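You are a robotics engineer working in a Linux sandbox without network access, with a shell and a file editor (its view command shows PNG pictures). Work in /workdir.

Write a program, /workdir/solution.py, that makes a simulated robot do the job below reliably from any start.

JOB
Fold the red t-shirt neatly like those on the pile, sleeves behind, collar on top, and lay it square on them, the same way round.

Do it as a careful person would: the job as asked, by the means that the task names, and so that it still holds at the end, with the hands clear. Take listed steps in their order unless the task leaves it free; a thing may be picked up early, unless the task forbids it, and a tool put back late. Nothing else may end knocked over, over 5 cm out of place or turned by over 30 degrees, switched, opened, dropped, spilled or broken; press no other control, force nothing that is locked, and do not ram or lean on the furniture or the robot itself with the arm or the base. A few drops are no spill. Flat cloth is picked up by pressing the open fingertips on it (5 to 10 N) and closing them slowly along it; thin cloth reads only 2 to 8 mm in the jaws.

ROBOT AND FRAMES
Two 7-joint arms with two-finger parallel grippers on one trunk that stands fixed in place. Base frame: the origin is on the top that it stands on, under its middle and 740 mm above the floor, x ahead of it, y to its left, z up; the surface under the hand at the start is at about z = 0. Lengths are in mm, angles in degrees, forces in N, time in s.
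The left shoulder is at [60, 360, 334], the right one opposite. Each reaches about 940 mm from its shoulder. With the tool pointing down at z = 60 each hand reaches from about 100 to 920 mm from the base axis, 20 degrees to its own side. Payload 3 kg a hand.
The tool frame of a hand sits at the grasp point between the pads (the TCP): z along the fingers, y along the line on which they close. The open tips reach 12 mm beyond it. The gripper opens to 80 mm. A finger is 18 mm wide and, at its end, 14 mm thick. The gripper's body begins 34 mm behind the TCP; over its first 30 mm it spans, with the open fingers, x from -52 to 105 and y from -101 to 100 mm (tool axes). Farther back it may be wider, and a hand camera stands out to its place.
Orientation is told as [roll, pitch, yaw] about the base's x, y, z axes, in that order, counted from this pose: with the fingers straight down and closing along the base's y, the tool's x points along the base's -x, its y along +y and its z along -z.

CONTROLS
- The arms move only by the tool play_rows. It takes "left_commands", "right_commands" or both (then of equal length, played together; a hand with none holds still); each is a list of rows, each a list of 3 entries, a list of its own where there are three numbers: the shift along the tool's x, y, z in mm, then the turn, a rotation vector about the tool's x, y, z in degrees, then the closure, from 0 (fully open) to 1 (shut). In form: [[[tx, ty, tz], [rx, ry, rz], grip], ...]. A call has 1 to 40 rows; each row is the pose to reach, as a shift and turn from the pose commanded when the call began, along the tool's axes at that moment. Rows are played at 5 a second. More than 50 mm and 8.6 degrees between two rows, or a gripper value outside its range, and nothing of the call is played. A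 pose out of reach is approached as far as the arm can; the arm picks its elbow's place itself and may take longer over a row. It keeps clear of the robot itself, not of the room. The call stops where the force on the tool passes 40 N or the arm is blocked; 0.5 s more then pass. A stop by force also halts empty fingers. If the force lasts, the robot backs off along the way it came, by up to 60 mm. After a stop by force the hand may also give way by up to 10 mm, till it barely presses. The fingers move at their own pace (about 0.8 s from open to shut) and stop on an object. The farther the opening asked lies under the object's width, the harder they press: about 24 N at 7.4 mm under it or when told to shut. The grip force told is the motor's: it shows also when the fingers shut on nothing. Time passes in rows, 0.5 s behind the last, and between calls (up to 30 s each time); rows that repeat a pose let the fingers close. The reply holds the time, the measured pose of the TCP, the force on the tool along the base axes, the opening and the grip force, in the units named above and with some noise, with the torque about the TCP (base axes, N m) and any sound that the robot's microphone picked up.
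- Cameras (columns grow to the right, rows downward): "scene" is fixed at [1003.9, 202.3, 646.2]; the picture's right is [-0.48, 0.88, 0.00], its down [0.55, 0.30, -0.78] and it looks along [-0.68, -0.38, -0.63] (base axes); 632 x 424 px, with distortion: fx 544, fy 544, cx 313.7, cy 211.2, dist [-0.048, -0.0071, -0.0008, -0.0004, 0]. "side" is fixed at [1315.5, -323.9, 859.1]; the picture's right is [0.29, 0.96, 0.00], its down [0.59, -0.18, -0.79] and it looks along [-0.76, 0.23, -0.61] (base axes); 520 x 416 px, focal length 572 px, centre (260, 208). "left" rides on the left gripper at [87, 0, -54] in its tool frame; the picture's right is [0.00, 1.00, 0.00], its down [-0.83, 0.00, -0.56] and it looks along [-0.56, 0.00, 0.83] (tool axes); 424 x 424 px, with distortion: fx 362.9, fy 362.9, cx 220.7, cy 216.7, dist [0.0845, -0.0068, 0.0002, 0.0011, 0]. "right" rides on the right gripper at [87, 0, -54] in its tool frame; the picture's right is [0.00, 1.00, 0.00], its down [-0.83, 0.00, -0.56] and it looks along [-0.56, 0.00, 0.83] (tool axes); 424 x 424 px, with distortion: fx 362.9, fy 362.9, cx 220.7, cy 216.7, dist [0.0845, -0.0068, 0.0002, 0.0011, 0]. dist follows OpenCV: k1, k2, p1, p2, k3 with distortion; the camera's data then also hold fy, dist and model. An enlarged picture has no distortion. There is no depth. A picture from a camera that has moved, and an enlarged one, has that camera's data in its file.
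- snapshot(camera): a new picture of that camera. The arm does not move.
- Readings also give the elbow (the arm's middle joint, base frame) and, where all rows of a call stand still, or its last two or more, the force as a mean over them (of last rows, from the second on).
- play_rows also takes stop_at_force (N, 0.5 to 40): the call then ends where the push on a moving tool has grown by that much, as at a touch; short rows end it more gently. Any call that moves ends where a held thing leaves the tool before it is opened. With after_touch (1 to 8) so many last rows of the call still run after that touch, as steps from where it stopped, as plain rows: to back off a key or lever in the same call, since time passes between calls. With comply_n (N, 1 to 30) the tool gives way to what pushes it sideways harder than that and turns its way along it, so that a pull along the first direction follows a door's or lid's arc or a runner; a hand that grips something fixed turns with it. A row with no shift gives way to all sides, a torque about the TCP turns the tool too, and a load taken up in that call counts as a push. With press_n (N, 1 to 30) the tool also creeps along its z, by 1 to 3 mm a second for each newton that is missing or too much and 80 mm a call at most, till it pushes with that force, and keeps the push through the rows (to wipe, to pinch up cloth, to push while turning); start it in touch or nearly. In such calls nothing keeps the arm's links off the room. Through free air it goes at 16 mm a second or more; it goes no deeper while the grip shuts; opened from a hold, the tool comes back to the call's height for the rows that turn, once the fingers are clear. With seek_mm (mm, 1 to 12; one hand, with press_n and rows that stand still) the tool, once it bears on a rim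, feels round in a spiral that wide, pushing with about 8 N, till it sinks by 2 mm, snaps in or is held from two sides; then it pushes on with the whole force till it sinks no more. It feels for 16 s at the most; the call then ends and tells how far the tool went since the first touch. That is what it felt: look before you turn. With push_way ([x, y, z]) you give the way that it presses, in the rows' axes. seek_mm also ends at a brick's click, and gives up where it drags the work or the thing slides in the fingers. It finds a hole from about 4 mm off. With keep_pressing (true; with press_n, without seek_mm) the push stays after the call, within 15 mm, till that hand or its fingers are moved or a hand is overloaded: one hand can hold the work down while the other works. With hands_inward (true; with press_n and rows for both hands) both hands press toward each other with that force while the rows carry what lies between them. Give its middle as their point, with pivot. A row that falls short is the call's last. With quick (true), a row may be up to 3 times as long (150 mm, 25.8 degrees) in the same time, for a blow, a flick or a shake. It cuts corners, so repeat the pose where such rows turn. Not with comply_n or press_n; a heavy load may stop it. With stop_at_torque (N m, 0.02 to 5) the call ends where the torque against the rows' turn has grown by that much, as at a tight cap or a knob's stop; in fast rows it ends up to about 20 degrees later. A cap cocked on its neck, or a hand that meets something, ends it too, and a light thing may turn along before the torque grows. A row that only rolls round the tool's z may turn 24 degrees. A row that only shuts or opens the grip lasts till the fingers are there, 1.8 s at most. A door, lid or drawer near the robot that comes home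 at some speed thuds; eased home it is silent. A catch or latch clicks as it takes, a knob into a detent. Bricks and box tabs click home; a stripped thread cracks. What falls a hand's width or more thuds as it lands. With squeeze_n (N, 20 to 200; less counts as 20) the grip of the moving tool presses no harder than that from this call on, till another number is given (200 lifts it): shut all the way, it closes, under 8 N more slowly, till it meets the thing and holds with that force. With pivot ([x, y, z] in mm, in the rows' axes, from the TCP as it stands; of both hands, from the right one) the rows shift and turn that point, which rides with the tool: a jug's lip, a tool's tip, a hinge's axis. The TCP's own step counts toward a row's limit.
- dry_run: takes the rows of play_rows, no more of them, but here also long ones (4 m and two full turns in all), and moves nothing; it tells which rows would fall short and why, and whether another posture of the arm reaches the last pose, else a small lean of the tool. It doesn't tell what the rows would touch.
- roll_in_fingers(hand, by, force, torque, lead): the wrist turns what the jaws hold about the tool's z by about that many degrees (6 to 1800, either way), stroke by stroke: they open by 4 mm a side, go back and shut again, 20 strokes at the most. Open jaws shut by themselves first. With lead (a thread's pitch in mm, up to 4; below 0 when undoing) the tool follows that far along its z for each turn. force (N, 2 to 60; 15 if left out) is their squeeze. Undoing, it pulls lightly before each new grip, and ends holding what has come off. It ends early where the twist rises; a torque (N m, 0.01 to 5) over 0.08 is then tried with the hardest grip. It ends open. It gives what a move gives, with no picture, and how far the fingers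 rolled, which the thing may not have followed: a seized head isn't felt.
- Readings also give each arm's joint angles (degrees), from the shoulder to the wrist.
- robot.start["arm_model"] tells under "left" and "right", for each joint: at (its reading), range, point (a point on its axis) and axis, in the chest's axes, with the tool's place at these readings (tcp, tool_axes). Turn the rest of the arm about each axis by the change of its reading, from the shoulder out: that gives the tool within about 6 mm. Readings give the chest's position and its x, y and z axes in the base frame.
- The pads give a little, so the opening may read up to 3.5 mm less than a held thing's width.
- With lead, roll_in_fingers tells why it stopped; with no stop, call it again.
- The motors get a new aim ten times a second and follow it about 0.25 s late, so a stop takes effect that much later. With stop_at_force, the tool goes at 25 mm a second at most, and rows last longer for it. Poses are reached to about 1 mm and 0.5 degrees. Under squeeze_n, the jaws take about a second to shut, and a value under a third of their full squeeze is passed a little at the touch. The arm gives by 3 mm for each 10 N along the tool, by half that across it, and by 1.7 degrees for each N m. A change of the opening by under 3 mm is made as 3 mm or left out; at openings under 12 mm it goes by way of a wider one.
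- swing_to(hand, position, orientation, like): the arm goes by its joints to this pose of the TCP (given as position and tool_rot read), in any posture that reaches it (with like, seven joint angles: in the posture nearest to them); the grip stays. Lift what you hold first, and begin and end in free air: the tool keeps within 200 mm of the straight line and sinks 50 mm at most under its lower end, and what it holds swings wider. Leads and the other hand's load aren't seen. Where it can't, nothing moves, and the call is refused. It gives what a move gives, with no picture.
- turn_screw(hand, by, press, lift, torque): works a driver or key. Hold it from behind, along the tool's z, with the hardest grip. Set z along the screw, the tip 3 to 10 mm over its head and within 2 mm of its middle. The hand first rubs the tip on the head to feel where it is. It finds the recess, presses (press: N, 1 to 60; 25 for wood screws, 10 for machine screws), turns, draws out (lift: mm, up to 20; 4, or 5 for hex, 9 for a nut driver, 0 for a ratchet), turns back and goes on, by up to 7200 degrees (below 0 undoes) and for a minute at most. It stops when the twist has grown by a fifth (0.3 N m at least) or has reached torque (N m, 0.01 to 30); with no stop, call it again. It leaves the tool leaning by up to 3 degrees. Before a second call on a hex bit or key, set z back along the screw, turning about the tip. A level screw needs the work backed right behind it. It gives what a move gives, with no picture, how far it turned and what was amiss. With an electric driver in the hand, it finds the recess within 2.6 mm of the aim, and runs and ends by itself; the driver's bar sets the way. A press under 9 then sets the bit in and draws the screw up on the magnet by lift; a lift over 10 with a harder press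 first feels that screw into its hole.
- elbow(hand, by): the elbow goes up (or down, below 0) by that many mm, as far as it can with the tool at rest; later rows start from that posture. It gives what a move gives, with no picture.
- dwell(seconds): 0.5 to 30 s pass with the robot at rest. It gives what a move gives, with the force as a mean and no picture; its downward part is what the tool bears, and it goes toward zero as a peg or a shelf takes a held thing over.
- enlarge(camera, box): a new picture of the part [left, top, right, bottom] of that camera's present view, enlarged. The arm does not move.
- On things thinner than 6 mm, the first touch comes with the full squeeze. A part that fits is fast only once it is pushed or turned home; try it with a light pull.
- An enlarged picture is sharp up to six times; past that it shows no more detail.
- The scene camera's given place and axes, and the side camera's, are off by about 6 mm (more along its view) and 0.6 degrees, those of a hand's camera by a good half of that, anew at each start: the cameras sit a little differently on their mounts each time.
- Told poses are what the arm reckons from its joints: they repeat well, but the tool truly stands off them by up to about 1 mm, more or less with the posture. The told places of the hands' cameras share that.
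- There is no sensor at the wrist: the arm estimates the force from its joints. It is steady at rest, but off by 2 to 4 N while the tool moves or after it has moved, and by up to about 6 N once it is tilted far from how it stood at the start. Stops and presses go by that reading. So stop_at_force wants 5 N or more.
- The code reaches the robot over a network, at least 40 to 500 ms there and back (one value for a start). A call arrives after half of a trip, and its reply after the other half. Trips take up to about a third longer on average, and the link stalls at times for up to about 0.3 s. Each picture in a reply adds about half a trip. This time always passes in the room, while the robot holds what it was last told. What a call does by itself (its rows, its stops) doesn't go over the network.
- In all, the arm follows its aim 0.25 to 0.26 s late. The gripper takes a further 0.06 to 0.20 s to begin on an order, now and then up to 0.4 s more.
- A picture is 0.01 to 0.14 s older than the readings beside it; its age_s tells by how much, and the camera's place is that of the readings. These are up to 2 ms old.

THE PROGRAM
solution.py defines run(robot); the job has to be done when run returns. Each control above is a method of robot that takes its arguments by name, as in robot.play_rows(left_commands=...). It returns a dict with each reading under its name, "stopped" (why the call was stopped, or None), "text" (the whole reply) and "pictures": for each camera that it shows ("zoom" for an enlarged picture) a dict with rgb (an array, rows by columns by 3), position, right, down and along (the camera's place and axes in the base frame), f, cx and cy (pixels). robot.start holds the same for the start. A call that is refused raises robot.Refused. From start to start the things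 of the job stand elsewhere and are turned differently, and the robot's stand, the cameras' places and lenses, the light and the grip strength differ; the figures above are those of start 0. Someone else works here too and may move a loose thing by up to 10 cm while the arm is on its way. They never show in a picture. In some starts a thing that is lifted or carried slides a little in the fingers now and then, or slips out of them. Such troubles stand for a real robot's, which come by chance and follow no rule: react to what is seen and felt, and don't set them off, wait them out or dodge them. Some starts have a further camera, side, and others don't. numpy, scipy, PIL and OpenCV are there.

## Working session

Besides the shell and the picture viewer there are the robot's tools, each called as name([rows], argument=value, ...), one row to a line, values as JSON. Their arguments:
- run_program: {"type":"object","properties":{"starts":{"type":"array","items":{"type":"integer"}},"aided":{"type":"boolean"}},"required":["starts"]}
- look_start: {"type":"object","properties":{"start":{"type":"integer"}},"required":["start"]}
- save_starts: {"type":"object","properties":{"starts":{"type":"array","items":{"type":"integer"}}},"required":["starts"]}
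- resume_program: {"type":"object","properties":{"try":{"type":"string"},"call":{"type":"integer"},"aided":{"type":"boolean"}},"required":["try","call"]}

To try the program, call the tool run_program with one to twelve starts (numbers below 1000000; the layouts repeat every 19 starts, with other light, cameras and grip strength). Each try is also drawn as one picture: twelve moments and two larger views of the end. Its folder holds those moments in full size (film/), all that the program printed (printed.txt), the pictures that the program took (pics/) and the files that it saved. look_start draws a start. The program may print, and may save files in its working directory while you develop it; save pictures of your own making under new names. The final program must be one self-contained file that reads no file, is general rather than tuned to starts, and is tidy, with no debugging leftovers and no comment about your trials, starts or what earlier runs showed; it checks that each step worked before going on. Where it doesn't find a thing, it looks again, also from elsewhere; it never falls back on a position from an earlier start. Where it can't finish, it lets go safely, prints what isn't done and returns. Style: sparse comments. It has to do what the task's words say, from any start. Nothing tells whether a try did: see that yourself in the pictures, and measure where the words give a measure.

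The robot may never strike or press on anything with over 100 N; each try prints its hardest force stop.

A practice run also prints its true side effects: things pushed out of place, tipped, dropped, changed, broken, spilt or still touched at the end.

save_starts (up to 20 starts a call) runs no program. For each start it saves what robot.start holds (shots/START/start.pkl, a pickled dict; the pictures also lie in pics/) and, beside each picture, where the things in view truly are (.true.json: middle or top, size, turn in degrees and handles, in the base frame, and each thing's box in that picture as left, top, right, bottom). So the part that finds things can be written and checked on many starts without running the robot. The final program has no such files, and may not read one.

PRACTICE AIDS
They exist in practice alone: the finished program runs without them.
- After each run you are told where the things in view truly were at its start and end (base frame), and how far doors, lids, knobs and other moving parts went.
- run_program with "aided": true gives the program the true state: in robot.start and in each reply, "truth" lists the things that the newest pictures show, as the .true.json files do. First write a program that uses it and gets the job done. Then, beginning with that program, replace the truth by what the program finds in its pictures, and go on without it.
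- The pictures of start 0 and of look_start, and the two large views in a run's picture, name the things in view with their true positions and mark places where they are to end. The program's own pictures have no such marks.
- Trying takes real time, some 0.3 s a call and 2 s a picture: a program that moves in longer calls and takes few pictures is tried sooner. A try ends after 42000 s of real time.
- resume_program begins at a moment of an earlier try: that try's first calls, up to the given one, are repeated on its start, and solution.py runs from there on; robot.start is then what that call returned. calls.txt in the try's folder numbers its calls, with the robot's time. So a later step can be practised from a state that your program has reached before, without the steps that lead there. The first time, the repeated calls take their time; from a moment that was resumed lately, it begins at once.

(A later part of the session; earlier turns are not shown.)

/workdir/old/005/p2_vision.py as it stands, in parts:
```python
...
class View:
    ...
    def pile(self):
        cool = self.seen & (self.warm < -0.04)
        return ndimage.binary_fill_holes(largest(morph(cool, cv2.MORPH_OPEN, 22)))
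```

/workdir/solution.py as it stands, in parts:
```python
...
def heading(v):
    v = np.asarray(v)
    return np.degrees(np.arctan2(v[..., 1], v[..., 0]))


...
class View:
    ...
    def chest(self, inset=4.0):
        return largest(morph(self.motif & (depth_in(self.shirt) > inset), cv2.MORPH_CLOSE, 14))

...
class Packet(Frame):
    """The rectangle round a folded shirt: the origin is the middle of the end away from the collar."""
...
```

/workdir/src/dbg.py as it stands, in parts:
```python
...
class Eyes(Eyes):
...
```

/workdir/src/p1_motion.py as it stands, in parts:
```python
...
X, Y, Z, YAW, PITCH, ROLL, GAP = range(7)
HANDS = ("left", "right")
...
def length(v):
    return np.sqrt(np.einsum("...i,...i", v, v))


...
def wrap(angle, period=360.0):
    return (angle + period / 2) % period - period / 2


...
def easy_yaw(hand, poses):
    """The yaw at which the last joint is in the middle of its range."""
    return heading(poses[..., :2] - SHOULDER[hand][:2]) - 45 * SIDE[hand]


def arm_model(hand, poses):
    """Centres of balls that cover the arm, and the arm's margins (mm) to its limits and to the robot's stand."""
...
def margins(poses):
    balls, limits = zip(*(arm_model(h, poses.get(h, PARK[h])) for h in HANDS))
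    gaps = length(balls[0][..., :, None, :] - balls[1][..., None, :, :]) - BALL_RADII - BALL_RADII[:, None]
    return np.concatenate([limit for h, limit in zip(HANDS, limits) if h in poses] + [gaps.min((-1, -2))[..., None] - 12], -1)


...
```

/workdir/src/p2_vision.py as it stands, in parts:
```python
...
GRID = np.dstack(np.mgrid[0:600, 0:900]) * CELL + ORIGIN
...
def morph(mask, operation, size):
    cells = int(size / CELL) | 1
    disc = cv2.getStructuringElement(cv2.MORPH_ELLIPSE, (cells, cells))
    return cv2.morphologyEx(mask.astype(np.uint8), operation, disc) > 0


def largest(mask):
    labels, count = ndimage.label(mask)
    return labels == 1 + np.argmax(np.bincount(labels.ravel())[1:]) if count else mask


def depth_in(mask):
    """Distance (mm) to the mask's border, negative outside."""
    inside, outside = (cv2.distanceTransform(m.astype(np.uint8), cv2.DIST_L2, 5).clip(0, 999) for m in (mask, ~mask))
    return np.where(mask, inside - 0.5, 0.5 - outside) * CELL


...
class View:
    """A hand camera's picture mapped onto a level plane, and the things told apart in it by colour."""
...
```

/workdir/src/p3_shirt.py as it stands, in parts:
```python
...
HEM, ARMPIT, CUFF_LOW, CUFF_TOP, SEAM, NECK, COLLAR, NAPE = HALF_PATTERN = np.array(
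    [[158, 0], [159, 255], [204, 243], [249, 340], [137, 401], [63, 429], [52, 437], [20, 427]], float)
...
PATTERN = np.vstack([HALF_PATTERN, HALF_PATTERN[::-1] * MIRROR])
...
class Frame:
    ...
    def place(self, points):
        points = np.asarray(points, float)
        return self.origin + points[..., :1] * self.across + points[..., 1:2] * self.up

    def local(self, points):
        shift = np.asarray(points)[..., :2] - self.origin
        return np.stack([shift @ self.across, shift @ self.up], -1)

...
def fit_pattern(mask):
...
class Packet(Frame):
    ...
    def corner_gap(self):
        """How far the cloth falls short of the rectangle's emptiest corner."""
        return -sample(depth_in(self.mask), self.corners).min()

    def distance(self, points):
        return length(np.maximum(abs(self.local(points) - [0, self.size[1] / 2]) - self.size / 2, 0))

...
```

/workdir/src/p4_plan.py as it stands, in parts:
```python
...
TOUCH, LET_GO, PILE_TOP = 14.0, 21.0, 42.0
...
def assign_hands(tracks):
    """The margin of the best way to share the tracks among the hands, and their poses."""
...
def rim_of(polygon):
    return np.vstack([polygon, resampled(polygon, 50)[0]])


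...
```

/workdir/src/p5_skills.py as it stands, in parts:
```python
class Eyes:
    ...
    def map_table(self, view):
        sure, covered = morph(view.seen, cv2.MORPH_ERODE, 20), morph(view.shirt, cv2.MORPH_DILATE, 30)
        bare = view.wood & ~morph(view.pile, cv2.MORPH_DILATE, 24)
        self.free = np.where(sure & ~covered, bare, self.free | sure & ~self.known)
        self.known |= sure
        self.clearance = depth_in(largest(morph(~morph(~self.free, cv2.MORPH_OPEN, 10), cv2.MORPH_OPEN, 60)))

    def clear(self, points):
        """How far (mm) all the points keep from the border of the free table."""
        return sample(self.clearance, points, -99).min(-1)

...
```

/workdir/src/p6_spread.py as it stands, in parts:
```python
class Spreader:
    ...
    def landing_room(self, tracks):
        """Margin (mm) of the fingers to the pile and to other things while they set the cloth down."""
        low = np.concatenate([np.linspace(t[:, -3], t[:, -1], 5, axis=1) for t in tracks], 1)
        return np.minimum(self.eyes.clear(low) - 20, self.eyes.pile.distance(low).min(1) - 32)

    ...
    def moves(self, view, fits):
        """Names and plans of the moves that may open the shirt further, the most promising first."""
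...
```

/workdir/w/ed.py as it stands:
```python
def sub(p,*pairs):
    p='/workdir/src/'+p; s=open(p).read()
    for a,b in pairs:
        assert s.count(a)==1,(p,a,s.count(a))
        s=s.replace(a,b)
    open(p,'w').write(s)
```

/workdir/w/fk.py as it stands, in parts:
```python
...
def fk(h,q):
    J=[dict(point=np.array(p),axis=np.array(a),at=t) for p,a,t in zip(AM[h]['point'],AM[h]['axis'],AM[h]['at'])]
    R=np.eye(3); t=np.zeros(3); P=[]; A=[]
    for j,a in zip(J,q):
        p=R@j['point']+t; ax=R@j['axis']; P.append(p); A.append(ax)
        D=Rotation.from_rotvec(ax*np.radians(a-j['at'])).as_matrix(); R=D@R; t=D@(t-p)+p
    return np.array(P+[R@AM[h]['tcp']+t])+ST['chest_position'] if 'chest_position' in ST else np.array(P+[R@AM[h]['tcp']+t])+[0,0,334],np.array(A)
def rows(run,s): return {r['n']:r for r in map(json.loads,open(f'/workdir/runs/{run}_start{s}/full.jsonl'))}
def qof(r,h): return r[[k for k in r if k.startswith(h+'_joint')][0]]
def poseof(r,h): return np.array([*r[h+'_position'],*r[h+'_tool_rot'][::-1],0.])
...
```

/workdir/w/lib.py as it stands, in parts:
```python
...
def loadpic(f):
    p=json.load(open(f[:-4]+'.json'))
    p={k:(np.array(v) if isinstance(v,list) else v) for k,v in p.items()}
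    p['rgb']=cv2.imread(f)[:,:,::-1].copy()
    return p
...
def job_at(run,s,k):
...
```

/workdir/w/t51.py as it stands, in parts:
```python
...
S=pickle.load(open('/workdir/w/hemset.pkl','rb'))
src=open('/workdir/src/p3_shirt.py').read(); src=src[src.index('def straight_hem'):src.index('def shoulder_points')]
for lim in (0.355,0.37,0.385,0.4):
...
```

```bash
cd /workdir && grep -B14 -A6 'leant' runs/027_start132/log.txt | cut -c1-330; echo; grep -B22 -A4 -m1 'leant' runs/026_start97/log.txt | cut -c1-330; echo;  grep -B8 -A3 -m1 'leant' runs/016_start20/log.txt | cut -c1-300; cat w/fk.py
```

```text
 #212 press n5 R7786 t625.4 l[289, 142] z15.7 w30.0 F5 r[94, -43] z16.9 w29.5 F7 
 #213 pinch n6 R7827 t627.4 l[302, 129] z20.4 w4.0 F0 r[107, -58] z20.5 w4.0 F-1 
 #214 carry n16 R7922 t631.7 l[554, -101] z407.6 w4.0 F-0 r[360, -296] z409.1 w4.0 F0 
 #215 carry n4 R7969 t634.1 l[554, -101] z406.9 w4.0 F-1 r[360, -295] z409.2 w4.0 F0 
 #216 carry n20 R8078 t639.0 l[299, 150] z21.3 w4.0 F1 r[108, -50] z19.9 w4.0 F1 
 #217 let_go n10 R8119 t642.6 l[287, 161] z98.1 w29.8 F-1 r[96, -39] z95.7 w30.0 F1 
 #218 travel n16 R8128 t646.6 l[431, 499] z260.1 w79.5 F0 r[430, -57] z554.9 w80.0 F1 
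== look 26 shirt call219 t647
 #220 rise elbow[10, 401, 654] R8132 t648.6 l[431, 499] z259.8 w79.5 F1 ['left hand out of reach, approached as far as the arm can: row 1']
 #221 travel n7 R8136 t650.8 l[430, 500] z259.6 w79.5 F1 r[255, 60] z552.8 w80.0 F2 
== look 27 shirt call222 t651
>> carry corners -6 {'l': [[426, -228, 14, -209, 0], [581, -81, 21, -228, 3]], 'r': [[98, -44, 14, 158, -9], [315, 185, 21, 123, -14]]}
 #223 travel n25 R8205 t668.2 l[425, -228] z99.5 w30.5 F-0 r[101, -44] z98.9 w29.0 F2 
 #224 pinch n6 R8226 t672.4 l[425, -228] z23.0 w29.8 F0 r[99, -44] z23.4 w29.0 F2 
 #225 press n5 R8252 t674.4 l[426, -230] z15.7 w29.8 F1 r[99, -44] z18.0 w29.0 F1 !!['the right forearm leant on something, up to 30 N', 'stopped in row 5 (right hand): the arm was blocked; the commanded pose is now the measured one']
 #226 press n3 R8276 t675.8 l[427, -230] z14.9 w29.8 F8 
 #227 pinch n6 R8293 t676.7 l[427, -230] z15.7 w13.2 F2 r[99, -44] z18.1 w19.0 F1 !!["stopped in row 1 (right hand): the arm was blocked (arm near the robot's body); the commanded pose is now the measured one"]
 #228 pinch n5 R8309 t677.6 l[426, -230] z15.7 w12.5 F2 r[99, -44] z18.1 w13.0 F1 !!["stopped in row 1 (right hand): the arm was blocked (arm near the robot's body); the commanded pose is now the measured one"]
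 #229 carry n12 R8355 t680.8 l[329, -334] z405.5 w2.5 F0 r[45, -86] z406.1 w2.2 F-2 
 #230 carry n4 R8374 t682.4 l[329, -333] z407.0 w2.5 F-2 r[45, -86] z405.3 w2.2 F-1 
 #231 carry n18 R8426 t686.8 l[580, -82] z19.7 w2.5 F-0 r[315, 185] z22.4 w2.2 F1 

 !! carry failed
 #146 rise elbow[292, 196, 495] R3927 t381.0 l[571, -155] z128.0 w29.5 F-0 ['left hand out of reach, approached as far as the arm can: row 1']
 #147 travel n10 R3935 t383.8 l[331, -120] z384.6 w78.5 F2 r[430, -500] z260.0 w78.4 F-0 
== look 17 shirt call148 t384 0.54 36.0
   measured [393, -67] 132 [195, 432] 0.907 bulge 4 False 0.0 [[-95, 88], [-97, 90], [-96, 94], [-90, 90]]
   strip [393, -67] -48 [195, 432] 0.907 [[-85, 90], [-92, 93], [-90, 96], [-96, 96], [-88, 92]]
>> carry halve 17 {'l': [[562, -151, 14, -138, -7], [319, 127, 33, -138, -4]], 'r': [[454, -249, 14, 43, -1], [206, 27, 33, 42, -4]]}
 #151 rise elbow[-3, -438, 645] R3948 t386.2 r[430, -500] z260.1 w78.4 F-0 ['right hand out of reach, approached as far as the arm can: row 1']
 #152 travel n10 R3956 t389.2 l[561, -151] z99.8 w39.6 F0 r[454, -249] z100.0 w39.3 F0 
 #153 pinch n6 R3975 t391.8 l[564, -151] z49.7 w39.2 F5 r[454, -249] z40.0 w39.3 F-1 !!['stopped in row 5 (left hand): the force on the tool passed its limit at 40 N (the readings are from after the stop); the commanded pose is now the measured one']
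 #154 let_go n10 R4031 t395.1 l[564, -152] z125.1 w38.1 F0 r[454, -249] z116.1 w38.4 F-2 
 !! carry failed
 #155 rise elbow[298, 207, 497] R4038 t397.0 l[564, -152] z125.5 w38.1 F1 ['left hand out of reach, approached as far as the arm can: row 1']
 #156 travel n10 R4048 t399.8 l[331, -123] z386.7 w79.0 F1 r[430, -500] z260.0 w78.5 F-1 
== look 18 shirt call157 t400 0.54 35.0
   measured [392, -67] 132 [195, 433] 0.906 bulge 5 False 0.0 [[-93, 88], [-96, 91], [-96, 94], [-91, 88]]
   strip [392, -67] -48 [195, 433] 0.906 [[-85, 91], [-92, 94], [-90, 97], [-96, 95], [-89, 93]]
>> carry halve 17 {'l': [[560, -149, 14, -138, -7], [324, 122, 33, -138, -4]], 'r': [[451, -248, 14, 41, -1], [209, 21, 33, 42, -4]]}
 #160 rise elbow[-3, -438, 645] R4060 t402.2 r[430, -500] z260.0 w78.5 F-1 ['right hand out of reach, approached as far as the arm can: row 1']
 #161 travel n10 R4069 t404.8 l[559, -147] z97.8 w46.9 F1 r[451, -248] z99.5 w45.6 F0 
 #162 pinch n6 R4098 t407.8 l[560, -150] z29.3 w46.5 F14 r[451, -247] z23.7 w45.6 F2 
 #163 press n5 R4142 t409.5 l[560, -150] z29.6 w46.5 F10 r[451, -247] z17.5 w45.6 F5 
 #164 press n3 R4178 t410.8 r[451, -247] z16.8 w45.6 F11 !!['the right forearm leant on something, up to 11 N']
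 #165 pinch n6 R4210 t411.8 l[556, -146] z23.6 w9.7 F0 r[450, -244] z17.8 w13.0 F4 !!['the right forearm leant on something, up to 6 N', 'stopped in row 3 (left hand): the arm was blocked (arm near the other arm); the commanded pose is now the measured one']
 #166 pinch n5 R4266 t414.1 l[540, -127] z36.8 w2.4 F1 r[431, -224] z22.6 w4.3 F1 
 #167 carry n17 R4392 t418.6 l[324, 122] z33.4 w2.4 F1 r[209, 21] z31.4 w4.3 F2 
 #168 let_go n10 R4488 t422.4 l[301, 149] z109.5 w46.3 F1 r[186, 47] z106.8 w46.2 F-1 

== look 13 shirt call91 t224 0.52 32.0
   strip [450, 42] -162 [180, 432] 0.94 [[-80, 88], [-88, 89], [-89, 87], [-88, 89], [-88, 88]]
>> carry halve 26 {'r': [[299, -80, 14, 108, -8], [666, 38, 33, 108, -8]], 'l': [[259, 54, 14, -72, -8], [619, 176, 33, -72, -8]]}
 #92 rise elbow[13, 343, 657] R3084 t225.5 l[376, -35] z504.2 w78.4 F1 ['left hand out of reach, approached as far as the arm can: row 1']
 #93 travel n19 R3095 t230.4 l[258, 54] z99.7 w29.4 F-0 r[300, -80] z98.6 w29.1 F0 
 #94 pinch n6 R3114 t232.2 l[260, 54] z22.7 w29.4 F1 r[299, -80] z23.4 w29.1 F1 
 #95 press n5 R3148 t233.7 l[260, 53] z17.4 w29.3 F8 r[299, -79] z17.1 w29.1 F4 
 #96 press n3 R3165 t234.5 r[299, -80] z17.7 w29.1 F0 !!['stopped in row 2 (left hand): the arm was blocked (hand on the other arm); the commanded pose is now the measured one']
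 #97 press n3 R3190 t235.7 r[299, -79] z16.5 w29.0 F8 !!['the right forearm leant on something, up to 9 N']
 #98 pinch n6 R3239 t237.4 l[278, 59] z23.2 w2.1 F-0 r[318, -73] z19.6 w4.1 F1 
 #99 carry n19 R3358 t241.8 l[619, 176] z33.9 w2.1 F1 r[666, 38] z33.2 w4.1 F1 
 #100 let_go n10 R3425 t244.4 l[662, 191] z109.8 w30.1 F1 r[709, 52] z108.7 w29.5 F-1 
exec(open('/workdir/w/lib.py').read())
ST=pickle.load(open('/workdir/shots/0/start.pkl','rb')); AM=ST['arm_model']
def fk(h,q):
    J=[dict(point=np.array(p),axis=np.array(a),at=t) for p,a,t in zip(AM[h]['point'],AM[h]['axis'],AM[h]['at'])]
    R=np.eye(3); t=np.zeros(3); P=[]; A=[]
    for j,a in zip(J,q):
        p=R@j['point']+t; ax=R@j['axis']; P.append(p); A.append(ax)
        D=Rotation.from_rotvec(ax*np.radians(a-j['at'])).as_matrix(); R=D@R; t=D@(t-p)+p
    return np.array(P+[R@AM[h]['tcp']+t])+ST['chest_position'] if 'chest_position' in ST else np.array(P+[R@AM[h]['tcp']+t])+[0,0,334],np.array(A)
def rows(run,s): return {r['n']:r for r in map(json.loads,open(f'/workdir/runs/{run}_start{s}/full.jsonl'))}
def qof(r,h): return r[[k for k in r if k.startswith(h+'_joint')][0]]
def poseof(r,h): return np.array([*r[h+'_position'],*r[h+'_tool_rot'][::-1],0.])
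if __name__=='__main__':
    for s,ns in ((20,(91,93,95,97,99)),(25,(134,143,144,152,153)),(37,(92,102,106)),(24,(230,231,232)),(40,(121,126))):
        R=rows('016',s)
        for n in ns:
            if n not in R: continue
            r=R[n]
            for h in HANDS:
                P,A=fk(h,qof(r,h)); b=arm_model(h,poseof(r,h))[0]
                print(s,n,h[0],np.round(qof(r,h)).astype(int),'tcp',P[-1].round(),'elb',np.round(r[h+'_elbow']),'wrist',P[5].round(),'model',b[0].round(),b[3].round())
```

```bash
cd /workdir && cat > w/t78.py <<'E'
__name__='x'
exec(open('/workdir/w/fk.py').read())
np.set_printoptions(suppress=True,linewidth=200)
R=rows('027',132)
for n in (211,212,223,224,225,227):
    r=R[n]; po={h:poseof(r,h) for h in HANDS}
    for h in HANDS: po[h][YAW]=easy_yaw(h,po[h])+wrap(po[h][YAW]-easy_yaw(h,po[h]))
    h='right'; P,A=fk(h,qof(r,h)); b,m=arm_model(h,po[h])
    print(n,po[h].round(),np.round(qof(r,h)).astype(int),'elb',np.round(r[h+'_elbow']),'wrist',P[5].round(),P[6].round(),'model',b[0].round(),b[3].round(),m.round(),margins(po)[-1].round())
E
python3 w/t78.py; ls runs/027_start132/film | head -20
```

```text
211 [ 96. -42.  24.  32.  22.  -0.   0.] [ 75  16   6 156  34  27  16] elb [  95. -198.  616.] wrist [107. -63. 247.] [127. -22. 117.] model [  92. -199.  616.] [117. -71. 246.] [ 74. 154. 398. 185.  93.  71.   7. 114. 184.] 29.0
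212 [ 94. -43.  17.  32.  22.  -0.   0.] [ 75  17   6 156  34  26  16] elb [  96. -192.  612.] wrist [104. -63. 241.] [125. -23. 110.] model [  92. -192.  612.] [114. -72. 239.] [ 73. 153. 397. 184.  73.  68.   4. 113. 185.] 33.0
223 [101. -44.  99. 158.  -9.   0.   0.] [118  -6 -36 171  22  13 -97] elb [  88. -310.  656.] wrist [  88. -133.  305.] [115. -50. 198.] model [  67. -308.  656.] [  92. -135.  304.] [  7.  87. 476. 383. 318.  43.  26.  47. 205.] 53.0
224 [ 99. -44.  23. 158.  -9.   0.   0.] [  50   19   37  164   46   -4 -119] elb [ 129. -201.  611.] wrist [  61. -112.  234.] [113. -50. 122.] model [  68. -198.  618.] [  72. -123.  232.] [ 17.  97. 447. 385.  92.   7.  17.  57. 204.] 63.0
225 [ 99. -44.  18. 158.  -9.  -0.   0.] [  50   21   37  164   45   -5 -119] elb [ 135. -195.  606.] wrist [  60. -112.  229.] [113. -50. 117.] model [  67. -191.  614.] [  69. -122.  227.] [ 18.  98. 444. 384.  75.   5.  15.  58. 205.] 63.0
227 [ 99. -44.  18. 158.  -9.  -0.   0.] [  50   21   37  164   45   -5 -119] elb [ 135. -195.  606.] wrist [  61. -112.  229.] [113. -50. 117.] model [  67. -192.  614.] [  69. -122.  227.] [ 18.  98. 444. 385.  75.   5.  15.  58. 205.] 63.0ls: cannot access 'runs/027_start132/film': No such file or directory
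```

View /workdir/runs/032_start173/film.png

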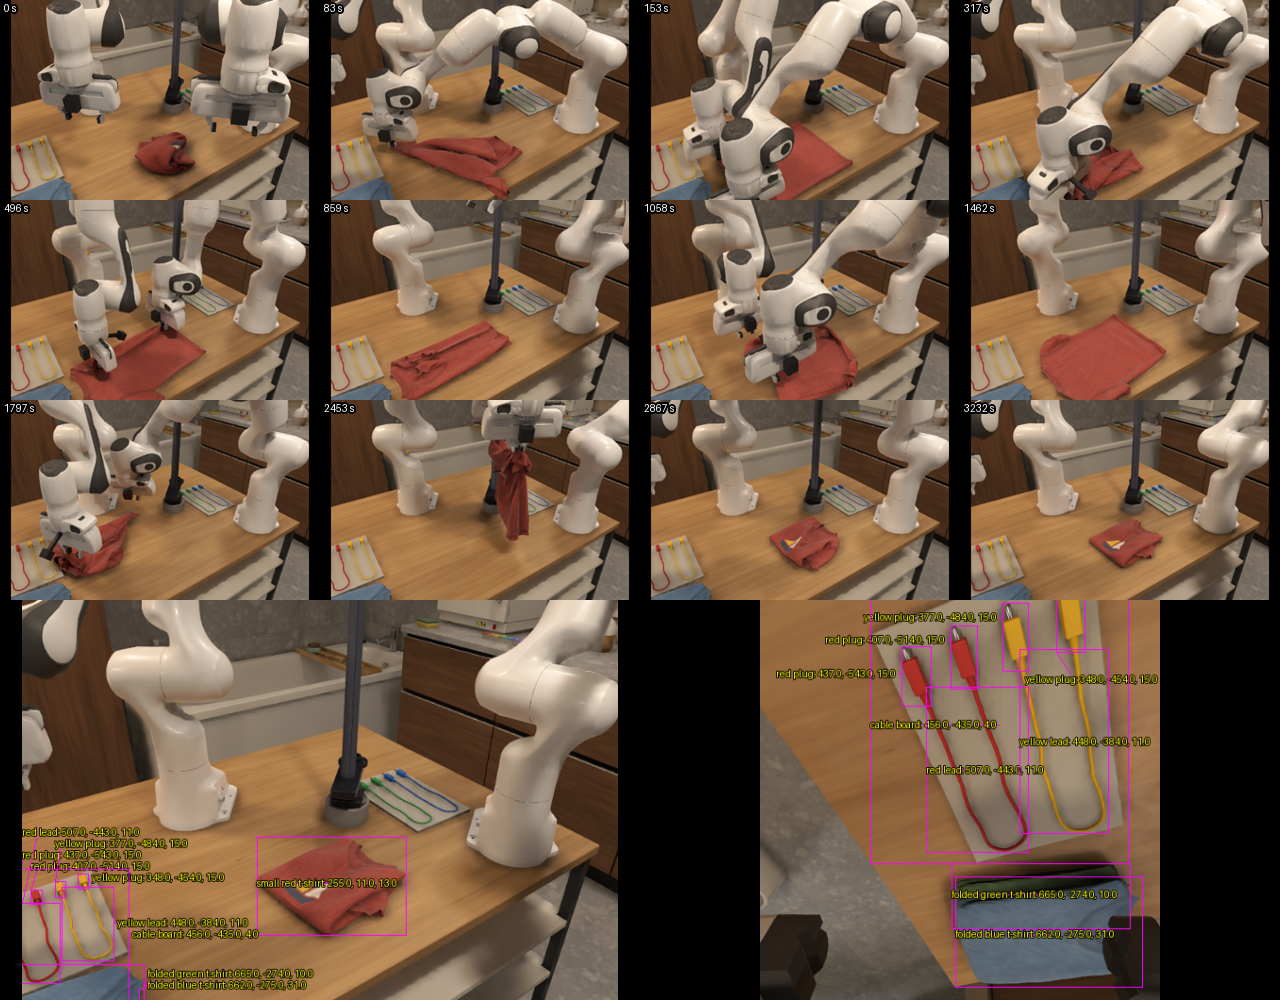

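```bash
cd /workdir && cat > w/t79.py <<'E'
import os; os.environ['OMP_NUM_THREADS']='1'; os.environ['OPENBLAS_NUM_THREADS']='1'
exec(open('/workdir/w/lib.py').read())
cv2.setNumThreads(1)
cases=[]
for d in sorted(glob.glob('/workdir/runs/02[6789]_start*')):
    run,s=d.split('/')[-1].split('_start')
    for f in sorted(glob.glob(d+'/v*.jpg')):
        m=re.match(r'v(\d+)_(\w+)',f.split('/')[-1])
        if int(s)%19 in(2,10,18) and m[2] in('hang','ends','corners','shoulders','hem','swap'): cases.append((run,int(s),int(m[1]),m[2]))
print(len(cases),flush=True)
base=arm_model
def wider(hand,poses):
    b,m=base(hand,poses); m[...,6]=np.minimum(m[...,6],length(b[...,3,:2])-85-40-18); return b,m
def one(c):
    global arm_model
    run,s,k,nm=c; out=[]
    j,v,o=job_at(run,s,k)
    fits=fit_pattern(v.shirt); c0=j.eyes.clearance.copy(); dp=j.eyes.pile.distance(GRID)
    for var in (0,1,2):
        arm_model=wider if var else base
        j.eyes.clearance=np.minimum(c0,np.where(dp>0,dp,depth_in(dp>0))) if var==2 else c0
        m=next((m for m in j.sp.moves(v,fits) if m[1]),None)
        if m is None: out.append(('none',0,0,0)); continue
        tr=m[1][0]; rn=float(length(tr[0][-5 if len(tr)==2 else -4,:2]-tr[0][-2,:2])); mg,P=assign_hands(tr)
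        out.append((m[0],round(rn),round(mg),round(min(length(base(h,p[0])[0][3,:2]) for h,p in P.items()))))
    print(run,s,k,out,'CHANGED'*any(out[0][0]!=q[0] or abs(out[0][1]-q[1])>10 for q in out),flush=True)
import multiprocessing as mp
with mp.Pool(2) as p: p.map(one,cases,1)
E
timeout 570 python3 w/t79.py > w/t79.txt 2>&1; wc -l w/t79.txt; head -1 w/t79.txt; grep CHANGED w/t79.txt; echo; grep "\[('hem'" w/t79.txt
```

```text
91 w/t79.txt
94
026 113 13 [('hem', 477, -1, 225), ('swap', 175, 17, 177), ('swap', 175, 17, 177)] CHANGED
026 113 17 [('hem', 477, 6, 143), ('swap', 175, 6, 149), ('swap', 175, 6, 149)] CHANGED
026 94 7 [('ends', 365, 3, 287), ('ends', 305, 9, 287), ('ends', 305, 9, 287)] CHANGED
026 97 9 [('hem', 477, 6, 163), ('corners', 465, -2, 159), ('corners', 465, -2, 159)] CHANGED
026 97 11 [('hem', 477, 7, 142), ('swap', 175, 4, 147), ('swap', 175, 4, 147)] CHANGED
027 116 10 [('hem', 477, 8, 152), ('corners', 465, -1, 194), ('corners', 465, -1, 194)] CHANGED
027 116 12 [('hem', 477, 6, 136), ('corners', 405, -3, 149), ('corners', 405, -3, 149)] CHANGED
027 116 17 [('hem', 477, 5, 353), ('swap', 175, 15, 353), ('swap', 175, 15, 353)] CHANGED
027 116 19 [('hem', 477, 6, 147), ('swap', 175, 4, 147), ('swap', 175, 4, 147)] CHANGED
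027 116 22 [('hem', 477, 8, 164), ('swap', 175, 15, 164), ('swap', 175, 15, 164)] CHANGED
027 132 9 [('hem', 477, -1, 133), ('swap', 175, 8, 151), ('swap', 175, 8, 151)] CHANGED
027 132 10 [('hem', 477, 4, 129), ('shoulders', 460, 9, 442), ('shoulders', 460, 9, 442)] CHANGED
027 132 23 [('hem', 477, 6, 147), ('corners', 465, 5, 190), ('corners', 465, 5, 190)] CHANGED
027 132 25 [('hem', 477, 6, 136), ('corners', 345, -2, 157), ('corners', 345, -2, 157)] CHANGED
027 132 28 [('hem', 477, 6, 173), ('swap', 175, 17, 173), ('swap', 175, 17, 173)] CHANGED

026 105 10 [('hem', 477, 4, 161), ('hem', 477, 4, 161), ('hem', 477, 4, 161)] 
026 113 13 [('hem', 477, -1, 225), ('swap', 175, 17, 177), ('swap', 175, 17, 177)] CHANGED
026 113 17 [('hem', 477, 6, 143), ('swap', 175, 6, 149), ('swap', 175, 6, 149)] CHANGED
026 97 9 [('hem', 477, 6, 163), ('corners', 465, -2, 159), ('corners', 465, -2, 159)] CHANGED
026 97 11 [('hem', 477, 7, 142), ('swap', 175, 4, 147), ('swap', 175, 4, 147)] CHANGED
027 116 10 [('hem', 477, 8, 152), ('corners', 465, -1, 194), ('corners', 465, -1, 194)] CHANGED
027 116 12 [('hem', 477, 6, 136), ('corners', 405, -3, 149), ('corners', 405, -3, 149)] CHANGED
027 116 17 [('hem', 477, 5, 353), ('swap', 175, 15, 353), ('swap', 175, 15, 353)] CHANGED
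027 116 19 [('hem', 477, 6, 147), ('swap', 175, 4, 147), ('swap', 175, 4, 147)] CHANGED
027 116 22 [('hem', 477, 8, 164), ('swap', 175, 15, 164), ('swap', 175, 15, 164)] CHANGED
027 124 9 [('hem', 477, 10, 429), ('hem', 477, 5, 429), ('hem', 477, 5, 429)] 
027 124 21 [('hem', 477, 6, 456), ('hem', 477, 6, 456), ('hem', 477, 6, 456)] 
027 124 23 [('hem', 477, 4, 147), ('hem', 477, 4, 147), ('hem', 477, 4, 147)] 
027 124 26 [('hem', 477, 4, 179), ('hem', 477, 4, 179), ('hem', 477, 4, 179)] 
027 132 9 [('hem', 477, -1, 133), ('swap', 175, 8, 151), ('swap', 175, 8, 151)] CHANGED
027 132 10 [('hem', 477, 4, 129), ('shoulders', 460, 9, 442), ('shoulders', 460, 9, 442)] CHANGED
027 132 23 [('hem', 477, 6, 147), ('corners', 465, 5, 190), ('corners', 465, 5, 190)] CHANGED
027 132 25 [('hem', 477, 6, 136), ('corners', 345, -2, 157), ('corners', 345, -2, 157)] CHANGED
027 132 28 [('hem', 477, 6, 173), ('swap', 175, 17, 173), ('swap', 175, 17, 173)] CHANGED
028 124 9 [('hem', 477, 5, 171), ('hem', 477, 5, 171), ('hem', 477, 5, 171)] 
028 124 11 [('hem', 477, 4, 155), ('hem', 477, 4, 155), ('hem', 477, 4, 155)] 
```

```bash
cd /workdir && cmp solution.py old/031/final.py && echo "solution = 031" ; diff <(cat src/p*.py) solution.py
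sed -i 's/for var in (0,1,2):/for var in (0,2):/; s/arm_model=wider if var else base/arm_model=base/' w/t79.py && timeout 560 python3 w/t79.py > w/t79.txt 2>&1; wc -l w/t79.txt; head -1 w/t79.txt; grep CHANGED w/t79.txt; echo; grep "\[('hem'" w/t79.txt
```

```text
solution = 031
620,626d619
<     def corner_gap(self):
<         """How far the cloth falls short of the rectangle's emptiest corner."""
<         return -sample(depth_in(self.mask), self.corners).min()
< 
<     def distance(self, points):
<         return length(np.maximum(abs(self.local(points) - [0, self.size[1] / 2]) - self.size / 2, 0))
< 
1005c998
<             rooms = np.minimum([reach, later, np.minimum(clear, self.landing_room(tracks))], 25)
---
>             rooms = np.minimum([reach, later, clear], 25)
1023,1027d1015
<     def landing_room(self, tracks):
<         """Margin (mm) of the fingers to the pile and to other things while they set the cloth down."""
<         low = np.concatenate([np.linspace(t[:, -3], t[:, -1], 5, axis=1) for t in tracks], 1)
<         return np.minimum(self.eyes.clear(low) - 20, self.eyes.pile.distance(low).min(1) - 32)
< 
1290,1291c1278
<             if self.checked(view, packet).corner_gap() > 29 + 3 * self.lenience:
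<                 raise Untidy("a corner of the folded shirt is not square")
---
>             self.checked(view, packet)
1302c1289
<     def work(self, attempts=11):
---
>     def work(self, attempts=7):
1307c1294
<             self.lenience = attempt / 5
---
>             self.lenience = attempt / 3
95 w/t79.txt
94

026 105 10 [('hem', 477, 4, 161), ('hem', 477, 4, 161)] 
026 113 13 [('hem', 477, -1, 225), ('hem', 477, -1, 225)] 
026 113 17 [('hem', 477, 6, 143), ('hem', 477, 6, 143)] 
026 97 9 [('hem', 477, 6, 163), ('hem', 477, 6, 163)] 
026 97 11 [('hem', 477, 7, 142), ('hem', 477, 7, 142)] 
027 116 10 [('hem', 477, 8, 152), ('hem', 477, 8, 152)] 
027 116 12 [('hem', 477, 6, 136), ('hem', 477, 6, 136)] 
027 116 17 [('hem', 477, 5, 353), ('hem', 477, 5, 353)] 
027 116 19 [('hem', 477, 6, 147), ('hem', 477, 6, 147)] 
027 116 22 [('hem', 477, 8, 164), ('hem', 477, 8, 164)] 
027 124 9 [('hem', 477, 10, 429), ('hem', 477, 10, 429)] 
027 124 21 [('hem', 477, 6, 456), ('hem', 477, 6, 456)] 
027 124 23 [('hem', 477, 4, 147), ('hem', 477, 4, 147)] 
027 124 26 [('hem', 477, 4, 179), ('hem', 477, 4, 179)] 
027 132 9 [('hem', 477, -1, 133), ('hem', 477, -1, 133)] 
027 132 10 [('hem', 477, 4, 129), ('hem', 477, 4, 129)] 
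027 132 23 [('hem', 477, 6, 147), ('hem', 477, 6, 147)] 
027 132 25 [('hem', 477, 6, 136), ('hem', 477, 6, 136)] 
027 132 28 [('hem', 477, 6, 173), ('hem', 477, 6, 173)] 
028 124 9 [('hem', 477, 5, 171), ('hem', 477, 5, 171)] 
028 124 11 [('hem', 477, 4, 155), ('hem', 477, 4, 155)] 
029 124 11 [('hem', 477, 6, 396), ('hem', 477, 6, 396)] 
029 124 14 [('hem', 477, 5, 396), ('hem', 477, 5, 396)] 
```

```bash
cd /workdir && cp w/t79.txt w/t79_old.txt && cat > /tmp/e.py <<'E'
import sys; sys.path.insert(0,'/workdir/w')
from ed import sub
sub('p3_shirt.py',
('''    def distance(self, points):
        return length(np.maximum(abs(self.local(points) - [0, self.size[1] / 2]) - self.size / 2, 0))

''',''))
sub('p5_skills.py',
('''        bare = view.wood & ~morph(view.pile, cv2.MORPH_DILATE, 24)
''','''        bare = view.wood & ~morph(view.pile | View(view.picture, PILE_TOP - 8).pile, cv2.MORPH_DILATE, 24)
'''))
sub('p6_spread.py',
('''        """Margin (mm) of the fingers to the pile and to other things while they set the cloth down."""
        low = np.concatenate([np.linspace(t[:, -3], t[:, -1], 5, axis=1) for t in tracks], 1)
        return np.minimum(self.eyes.clear(low) - 20, self.eyes.pile.distance(low).min(1) - 32)
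''','''        """Margin (mm) of the fingers to other things while they set the cloth down."""
        return self.eyes.clear(np.concatenate([np.linspace(t[:, -3], t[:, -1], 5, axis=1) for t in tracks], 1)) - 22
'''))
E
python3 /tmp/e.py
sed -i 's/for var in (0,2):/for var in (0,):/; s/; dp=j.eyes.pile.distance(GRID)//' w/t79.py && timeout 500 python3 w/t79.py > w/t79.txt 2>&1; python3 - <<'E'
import ast
def rd(f): return {l[:l.index('[')]:ast.literal_eval(l[l.index('['):l.rindex(']')+1])[0] for l in open(f).readlines()[1:]}
a,b=rd('/workdir/w/t79_old.txt'),rd('/workdir/w/t79.txt'); print(len(a),len(b))
for k in a:
    if k in b and a[k]!=b[k]: print(k,a[k],b[k])
E
python3 w/t76.py
```

```text
94 94
026 105 10  ('hem', 477, 4, 161) ('hem', 477, 5, 161)
026 113 8  ('shoulders', 460, 14, 311) ('shoulders', 460, 13, 311)
026 113 17  ('hem', 477, 6, 143) ('hem', 477, 3, 143)
026 113 12  ('corners', 465, 3, 256) ('corners', 465, 9, 256)
026 94 13  ('ends', 305, 10, 161) ('ends', 305, -2, 161)
026 97 11  ('hem', 477, 7, 142) ('hem', 477, 3, 142)
027 116 12  ('hem', 477, 6, 136) ('swap', 175, 10, 136)
027 116 15  ('shoulders', 460, 14, 353) ('shoulders', 460, 13, 353)
027 116 14  ('corners', 465, 4, 159) ('corners', 465, 0, 159)
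027 116 17  ('hem', 477, 5, 353) ('swap', 175, 17, 353)
027 116 16  ('shoulders', 460, 11, 208) ('shoulders', 460, 8, 190)
027 116 19  ('hem', 477, 6, 147) ('hem', 477, 3, 147)
027 116 22  ('hem', 477, 8, 164) ('hem', 477, 4, 164)
027 124 9  ('hem', 477, 10, 429) ('hem', 477, 12, 429)
027 124 19  ('ends', 365, 7, 281) ('ends', 365, 10, 281)
027 124 21  ('hem', 477, 6, 456) ('hem', 477, 10, 456)
027 124 23  ('hem', 477, 4, 147) ('hem', 477, 6, 147)
027 124 26  ('hem', 477, 4, 179) ('hem', 477, 6, 179)
027 132 10  ('hem', 477, 4, 129) ('hem', 477, 3, 129)
027 132 19  ('hang', 530, 37, 280) ('hang', 530, 36, 280)
027 132 21  ('corners', 465, 12, 142) ('corners', 465, 6, 163)
027 132 20  ('ends', 365, 7, 266) ('ends', 365, 6, 266)
027 132 25  ('hem', 477, 6, 136) ('swap', 175, 8, 136)
027 132 28  ('hem', 477, 6, 173) ('hem', 477, 3, 173)
028 124 9  ('hem', 477, 5, 171) ('hem', 477, 6, 171)
028 124 11  ('hem', 477, 4, 155) ('hem', 477, 6, 155)
029 124 14  ('hem', 477, 5, 396) ('hem', 477, 7, 396)
192 ends left finger deepest in pile -417 lowest z 7
192 ends left body deepest in pile -372 lowest z 33
   left [[177.0, 40.0, 48.0, -60.0, 1.0, 0.0, 0.0], [124.0, 9.0, 21.0, -52.0, 22.0, 0.0, 0.0], [110.0, 1.0, 21.0, -48.0, 22.0, 0.0, 0.0]] clear [131.  73.  57.]
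192 ends right finger deepest in pile -101 lowest z 7
192 ends right body deepest in pile -96 lowest z 33
   right [[390.0, -329.0, 48.0, -60.0, 2.0, -2.0, 0.0], [337.0, -359.0, 21.0, -60.0, 22.0, 0.0, 0.0], [323.0, -367.0, 21.0, -57.0, 22.0, 0.0, 0.0]] clear [37. 52. 56.]
173 ends right finger deepest in pile -27 lowest z 9
   right [[559.0, -141.0, 48.0, -45.0, 0.0, 0.0, 0.0], [602.0, -98.0, 21.0, -45.0, 0.0, 0.0, 0.0], [613.0, -87.0, 21.0, -45.0, 0.0, 0.0, 0.0]] clear [37. 45. 29.]
173 ends left finger deepest in pile -450 lowest z 7
173 ends left body deepest in pile -352 lowest z 29
   left [[255.0, 163.0, 48.0, -225.0, -14.0, -0.0, 0.0], [298.0, 206.0, 21.0, -225.0, -14.0, 0.0, 0.0], [309.0, 217.0, 21.0, -225.0, -14.0, 0.0, 0.0]] clear [107.  47.  31.]
```

View /workdir/w/a.jpg

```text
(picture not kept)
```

```bash
cd /workdir && cat > w/t80.py <<'E'
import os; os.environ['OMP_NUM_THREADS']='1'; os.environ['OPENBLAS_NUM_THREADS']='1'
exec(open('/workdir/w/lib.py').read())
cv2.setNumThreads(1)
DIL=[24]
def map_table(self, view):
    sure, covered = morph(view.seen, cv2.MORPH_ERODE, 20), morph(view.shirt, cv2.MORPH_DILATE, 30)
    bare = view.wood & ~morph(view.pile, cv2.MORPH_DILATE, 24)
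    if DIL[0] is not None: bare &= ~morph(View(view.picture, PILE_TOP - 8).pile, cv2.MORPH_DILATE, DIL[0])
    self.free = np.where(sure & ~covered, bare, self.free | sure & ~self.known)
    self.known |= sure
    self.clearance = depth_in(largest(morph(~morph(~self.free, cv2.MORPH_OPEN, 10), cv2.MORPH_OPEN, 60)))
Eyes.map_table=map_table
cases=[(l.split()[0],int(l.split()[1]),int(l.split()[2]),'hem') for l in open('/workdir/w/t79_old.txt') if "[('hem'" in l]
for d in sorted(glob.glob('/workdir/runs/02[6789]_start*')):
    run,s=d.split('/')[-1].split('_start'); prev=''
    for f in sorted(glob.glob(d+'/v*.jpg')):
        m=re.match(r'v(\d+)_(\w+)',f.split('/')[-1])
        if int(s)%19 in(2,10,18) and prev=='hem' and m[2] not in('hang','ends','corners','shoulders','hem','swap'): cases.append((run,int(s),int(m[1]),m[2]))
        prev=m[2]
def one(c):
    run,s,k,nm=c; out=[]; fits=None
    for dil in (None,2,10,24):
        DIL[0]=dil; j,v,o=job_at(run,s,k); fits=fits or fit_pattern(v.shirt)
        if nm=='hem':
            m=next((m for m in j.sp.moves(v,fits) if m[1]),None); out.append((m[0],round(assign_hands(m[1][0])[0]),round(float(j.sp.landing_room([t[None] for t in m[1][0]])[0]))))
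        else: out.append(round(float(j.eyes.clear(fits[0].place(rim_of(np.clip(PATTERN, [-170, 0], [170, COLLAR[1]])))))))
    print(run,s,k,nm,out,flush=True)
import multiprocessing as mp
with mp.Pool(2) as p: p.map(one,cases,1)
E
timeout 560 python3 w/t80.py
```

```text
026 105 10 hem [('hem', 4, 49), ('hem', 4, 49), ('hem', 5, 35), ('hem', 5, 35)]
026 113 13 hem [('hem', -1, 27), ('hem', -1, 27), ('hem', -1, 27), ('hem', -1, 27)]
026 97 9 hem [('hem', 6, 37), ('hem', 6, 37), ('hem', 6, 37), ('hem', 6, 37)]
026 113 17 hem [('hem', 6, 33), ('hem', 6, 33), ('hem', 3, 29), ('hem', 3, 29)]
027 116 10 hem [('hem', 8, 38), ('hem', 8, 38), ('hem', 8, 38), ('hem', 8, 38)]
026 97 11 hem [('hem', 7, 30), ('hem', 7, 30), ('hem', 3, 26), ('hem', 3, 26)]
027 116 17 hem [('hem', 5, 26), ('hem', 3, 21), ('hem', 3, 21), ('swap', 17, 28)]
027 116 12 hem [('hem', 6, 31), ('hem', 2, 22), ('hem', 3, 26), ('swap', 10, 28)]
027 116 19 hem [('hem', 6, 30), ('hem', 6, 30), ('hem', 3, 25), ('hem', 3, 25)]
027 116 22 hem [('hem', 8, 29), ('hem', 8, 29), ('hem', 4, 26), ('hem', 4, 26)]
027 124 9 hem [('hem', 10, 49), ('hem', 10, 49), ('hem', 10, 49), ('hem', 12, 33)]
027 124 21 hem [('hem', 6, 49), ('hem', 6, 49), ('hem', 6, 49), ('hem', 10, 32)]
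027 124 26 hem [('hem', 4, 47), ('hem', 4, 47), ('hem', 4, 47), ('hem', 6, 29)]
027 124 23 hem [('hem', 4, 48), ('hem', 4, 48), ('hem', 4, 48), ('hem', 6, 29)]
027 132 10 hem [('hem', 4, 31), ('hem', 4, 31), ('hem', 4, 31), ('hem', 3, 25)]
027 132 9 hem [('hem', -1, 26), ('hem', -1, 26), ('hem', -1, 26), ('hem', -1, 26)]
027 132 23 hem [('hem', 6, 39), ('hem', 6, 39), ('hem', 6, 39), ('hem', 6, 39)]
027 132 25 hem [('hem', 6, 40), ('hem', 2, 31), ('hem', 3, 37), ('swap', 8, 30)]
027 132 28 hem [('hem', 6, 31), ('hem', 6, 31), ('hem', 3, 27), ('hem', 3, 27)]
028 124 9 hem [('hem', 5, 50), ('hem', 5, 50), ('hem', 6, 37), ('hem', 6, 37)]
028 124 11 hem [('hem', 4, 48), ('hem', 4, 48), ('hem', 4, 48), ('hem', 6, 29)]
029 124 11 hem [('hem', 6, 47), ('hem', 6, 47), ('hem', 6, 47), ('hem', 6, 30)]
026 105 11 shirt [21, 21, 21, 21]
026 113 14 shirt [18, 18, 18, 18]
026 113 18 shirt [7, 7, 7, 7]
026 97 10 shirt [17, 17, 17, 17]
026 97 12 shirt [2, 2, 2, 2]
029 124 14 hem [('hem', 5, 47), ('hem', 5, 47), ('hem', 5, 47), ('hem', 7, 29)]
027 116 11 shirt [10, 10, 9, 1]
027 116 13 shirt [19, 19, 19, 13]
027 116 18 shirt [7, 7, 7, 0]
027 116 20 shirt [-9, -9, -9, -9]
027 116 23 shirt [30, 30, 30, 24]
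027 124 10 shirt [17, 17, 17, 17]
027 124 22 shirt [11, 11, 11, 11]
027 124 24 shirt [4, 4, 4, 4]
027 124 27 shirt [8, 8, 8, 8]
027 132 11 shirt [24, 24, 24, 24]
027 132 24 shirt [12, 12, 12, 4]
027 132 26 shirt [12, 12, 12, 4]
027 132 29 shirt [11, 11, 11, 3]
028 124 10 shirt [16, 16, 16, 16]
028 124 12 shirt [21, 21, 21, 21]
029 124 12 shirt [-3, -3, -3, -3]
029 124 15 shirt [23, 23, 23, 23]
```

```bash
cd /workdir && cat > /tmp/e.py <<'E'
import sys; sys.path.insert(0,'/workdir/w')
from ed import sub
sub('p5_skills.py',
('''        bare = view.wood & ~morph(view.pile | View(view.picture, PILE_TOP - 8).pile, cv2.MORPH_DILATE, 24)
''','''        pile = morph(view.pile, cv2.MORPH_DILATE, 16) | View(view.picture, PILE_TOP - 8).pile
        bare = view.wood & ~morph(pile, cv2.MORPH_DILATE, 10)
'''))
sub('p6_spread.py',("for t in tracks], 1)) - 22","for t in tracks], 1)) - 26"))
E
python3 /tmp/e.py && python3 w/t76.py | grep -E 'finger|body' && python3 - <<'E'
exec(open('/workdir/w/lib.py').read())
num=lambda f:int(f.split('/')[-1].split('_')[0])
out=[]
for d in sorted(glob.glob('/workdir/runs/03[12]_start*')):
    f=sorted([f for f in glob.glob(d+'/pics/*.png') if f.endswith(('right.png','left.png'))],key=num)[-1]
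    v=View(loadpic(f),54); k=Packet(v.shirt,heading(GRID[v.shirt].mean(0)-GRID[v.chest()].mean(0)))
    out.append((d.split('start')[-1],round(float(k.corner_gap()))))
print(out)
for run,s,k in (('027',116,12),('027',116,17),('027',132,25),('027',114,5),('026',97,7),('027',127,8)):
    j,v,o=job_at(run,s,k); m=next(m for m in j.sp.moves(v,fit_pattern(v.shirt)) if m[1]); print(run,s,k,m[0],round(assign_hands(m[1][0])[0]))
E
cat src/p*.py > solution.py && python3 -m py_compile solution.py && python3 -m pyflakes solution.py 2>/dev/null; diff old/031/final.py solution.py; mkdir -p old/034 && cp solution.py old/034/final.py && cp src/p*.py old/034/; df -h /workdir | tail -1
```

```text
192 ends left finger deepest in pile -417 lowest z 7
192 ends left body deepest in pile -370 lowest z 33
192 ends right finger deepest in pile -101 lowest z 7
192 ends right body deepest in pile -96 lowest z 33
173 ends right finger deepest in pile -101 lowest z 7
173 ends right body deepest in pile -97 lowest z 33
173 ends left finger deepest in pile -418 lowest z 7
173 ends left body deepest in pile -371 lowest z 33
[('145', 19), ('146', 15), ('147', 18), ('148', 14), ('149', 15), ('150', 15), ('151', 17), ('152', 22), ('153', 17), ('154', 13), ('155', 24), ('156', 24), ('157', 18), ('158', 34), ('159', 18), ('160', 19), ('161', 18), ('162', 24), ('163', 16), ('170', 14), ('173', 33), ('181', 15), ('189', 16), ('192', 22)]
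027 116 12 hem 3
027 116 17 hem 3
027 132 25 hem 3
027 114 5 hang 38
026 97 7 ends 1
027 127 8 shoulders 18
619a620,623
>     def corner_gap(self):
>         """How far the cloth falls short of the rectangle's emptiest corner."""
>         return -sample(depth_in(self.mask), self.corners).min()
> 
831c835,836
<         bare = view.wood & ~morph(view.pile, cv2.MORPH_DILATE, 24)
---
>         pile = morph(view.pile, cv2.MORPH_DILATE, 16) | View(view.picture, PILE_TOP - 8).pile
>         bare = view.wood & ~morph(pile, cv2.MORPH_DILATE, 10)
998c1003
<             rooms = np.minimum([reach, later, clear], 25)
---
>             rooms = np.minimum([reach, later, np.minimum(clear, self.landing_room(tracks))], 25)
1015a1021,1024
>     def landing_room(self, tracks):
>         """Margin (mm) of the fingers to other things while they set the cloth down."""
>         return self.eyes.clear(np.concatenate([np.linspace(t[:, -3], t[:, -1], 5, axis=1) for t in tracks], 1)) - 26
> 
1278c1287,1288
<             self.checked(view, packet)
---
>             if self.checked(view, packet).corner_gap() > 29 + 3 * self.lenience:
>                 raise Untidy("a corner of the folded shirt is not square")
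1289c1299
<     def work(self, attempts=7):
---
>     def work(self, attempts=11):
1294c1304
<             self.lenience = attempt / 3
---
>             self.lenience = attempt / 5
/dev/vda        252G  4.4G   77G   6% /
```

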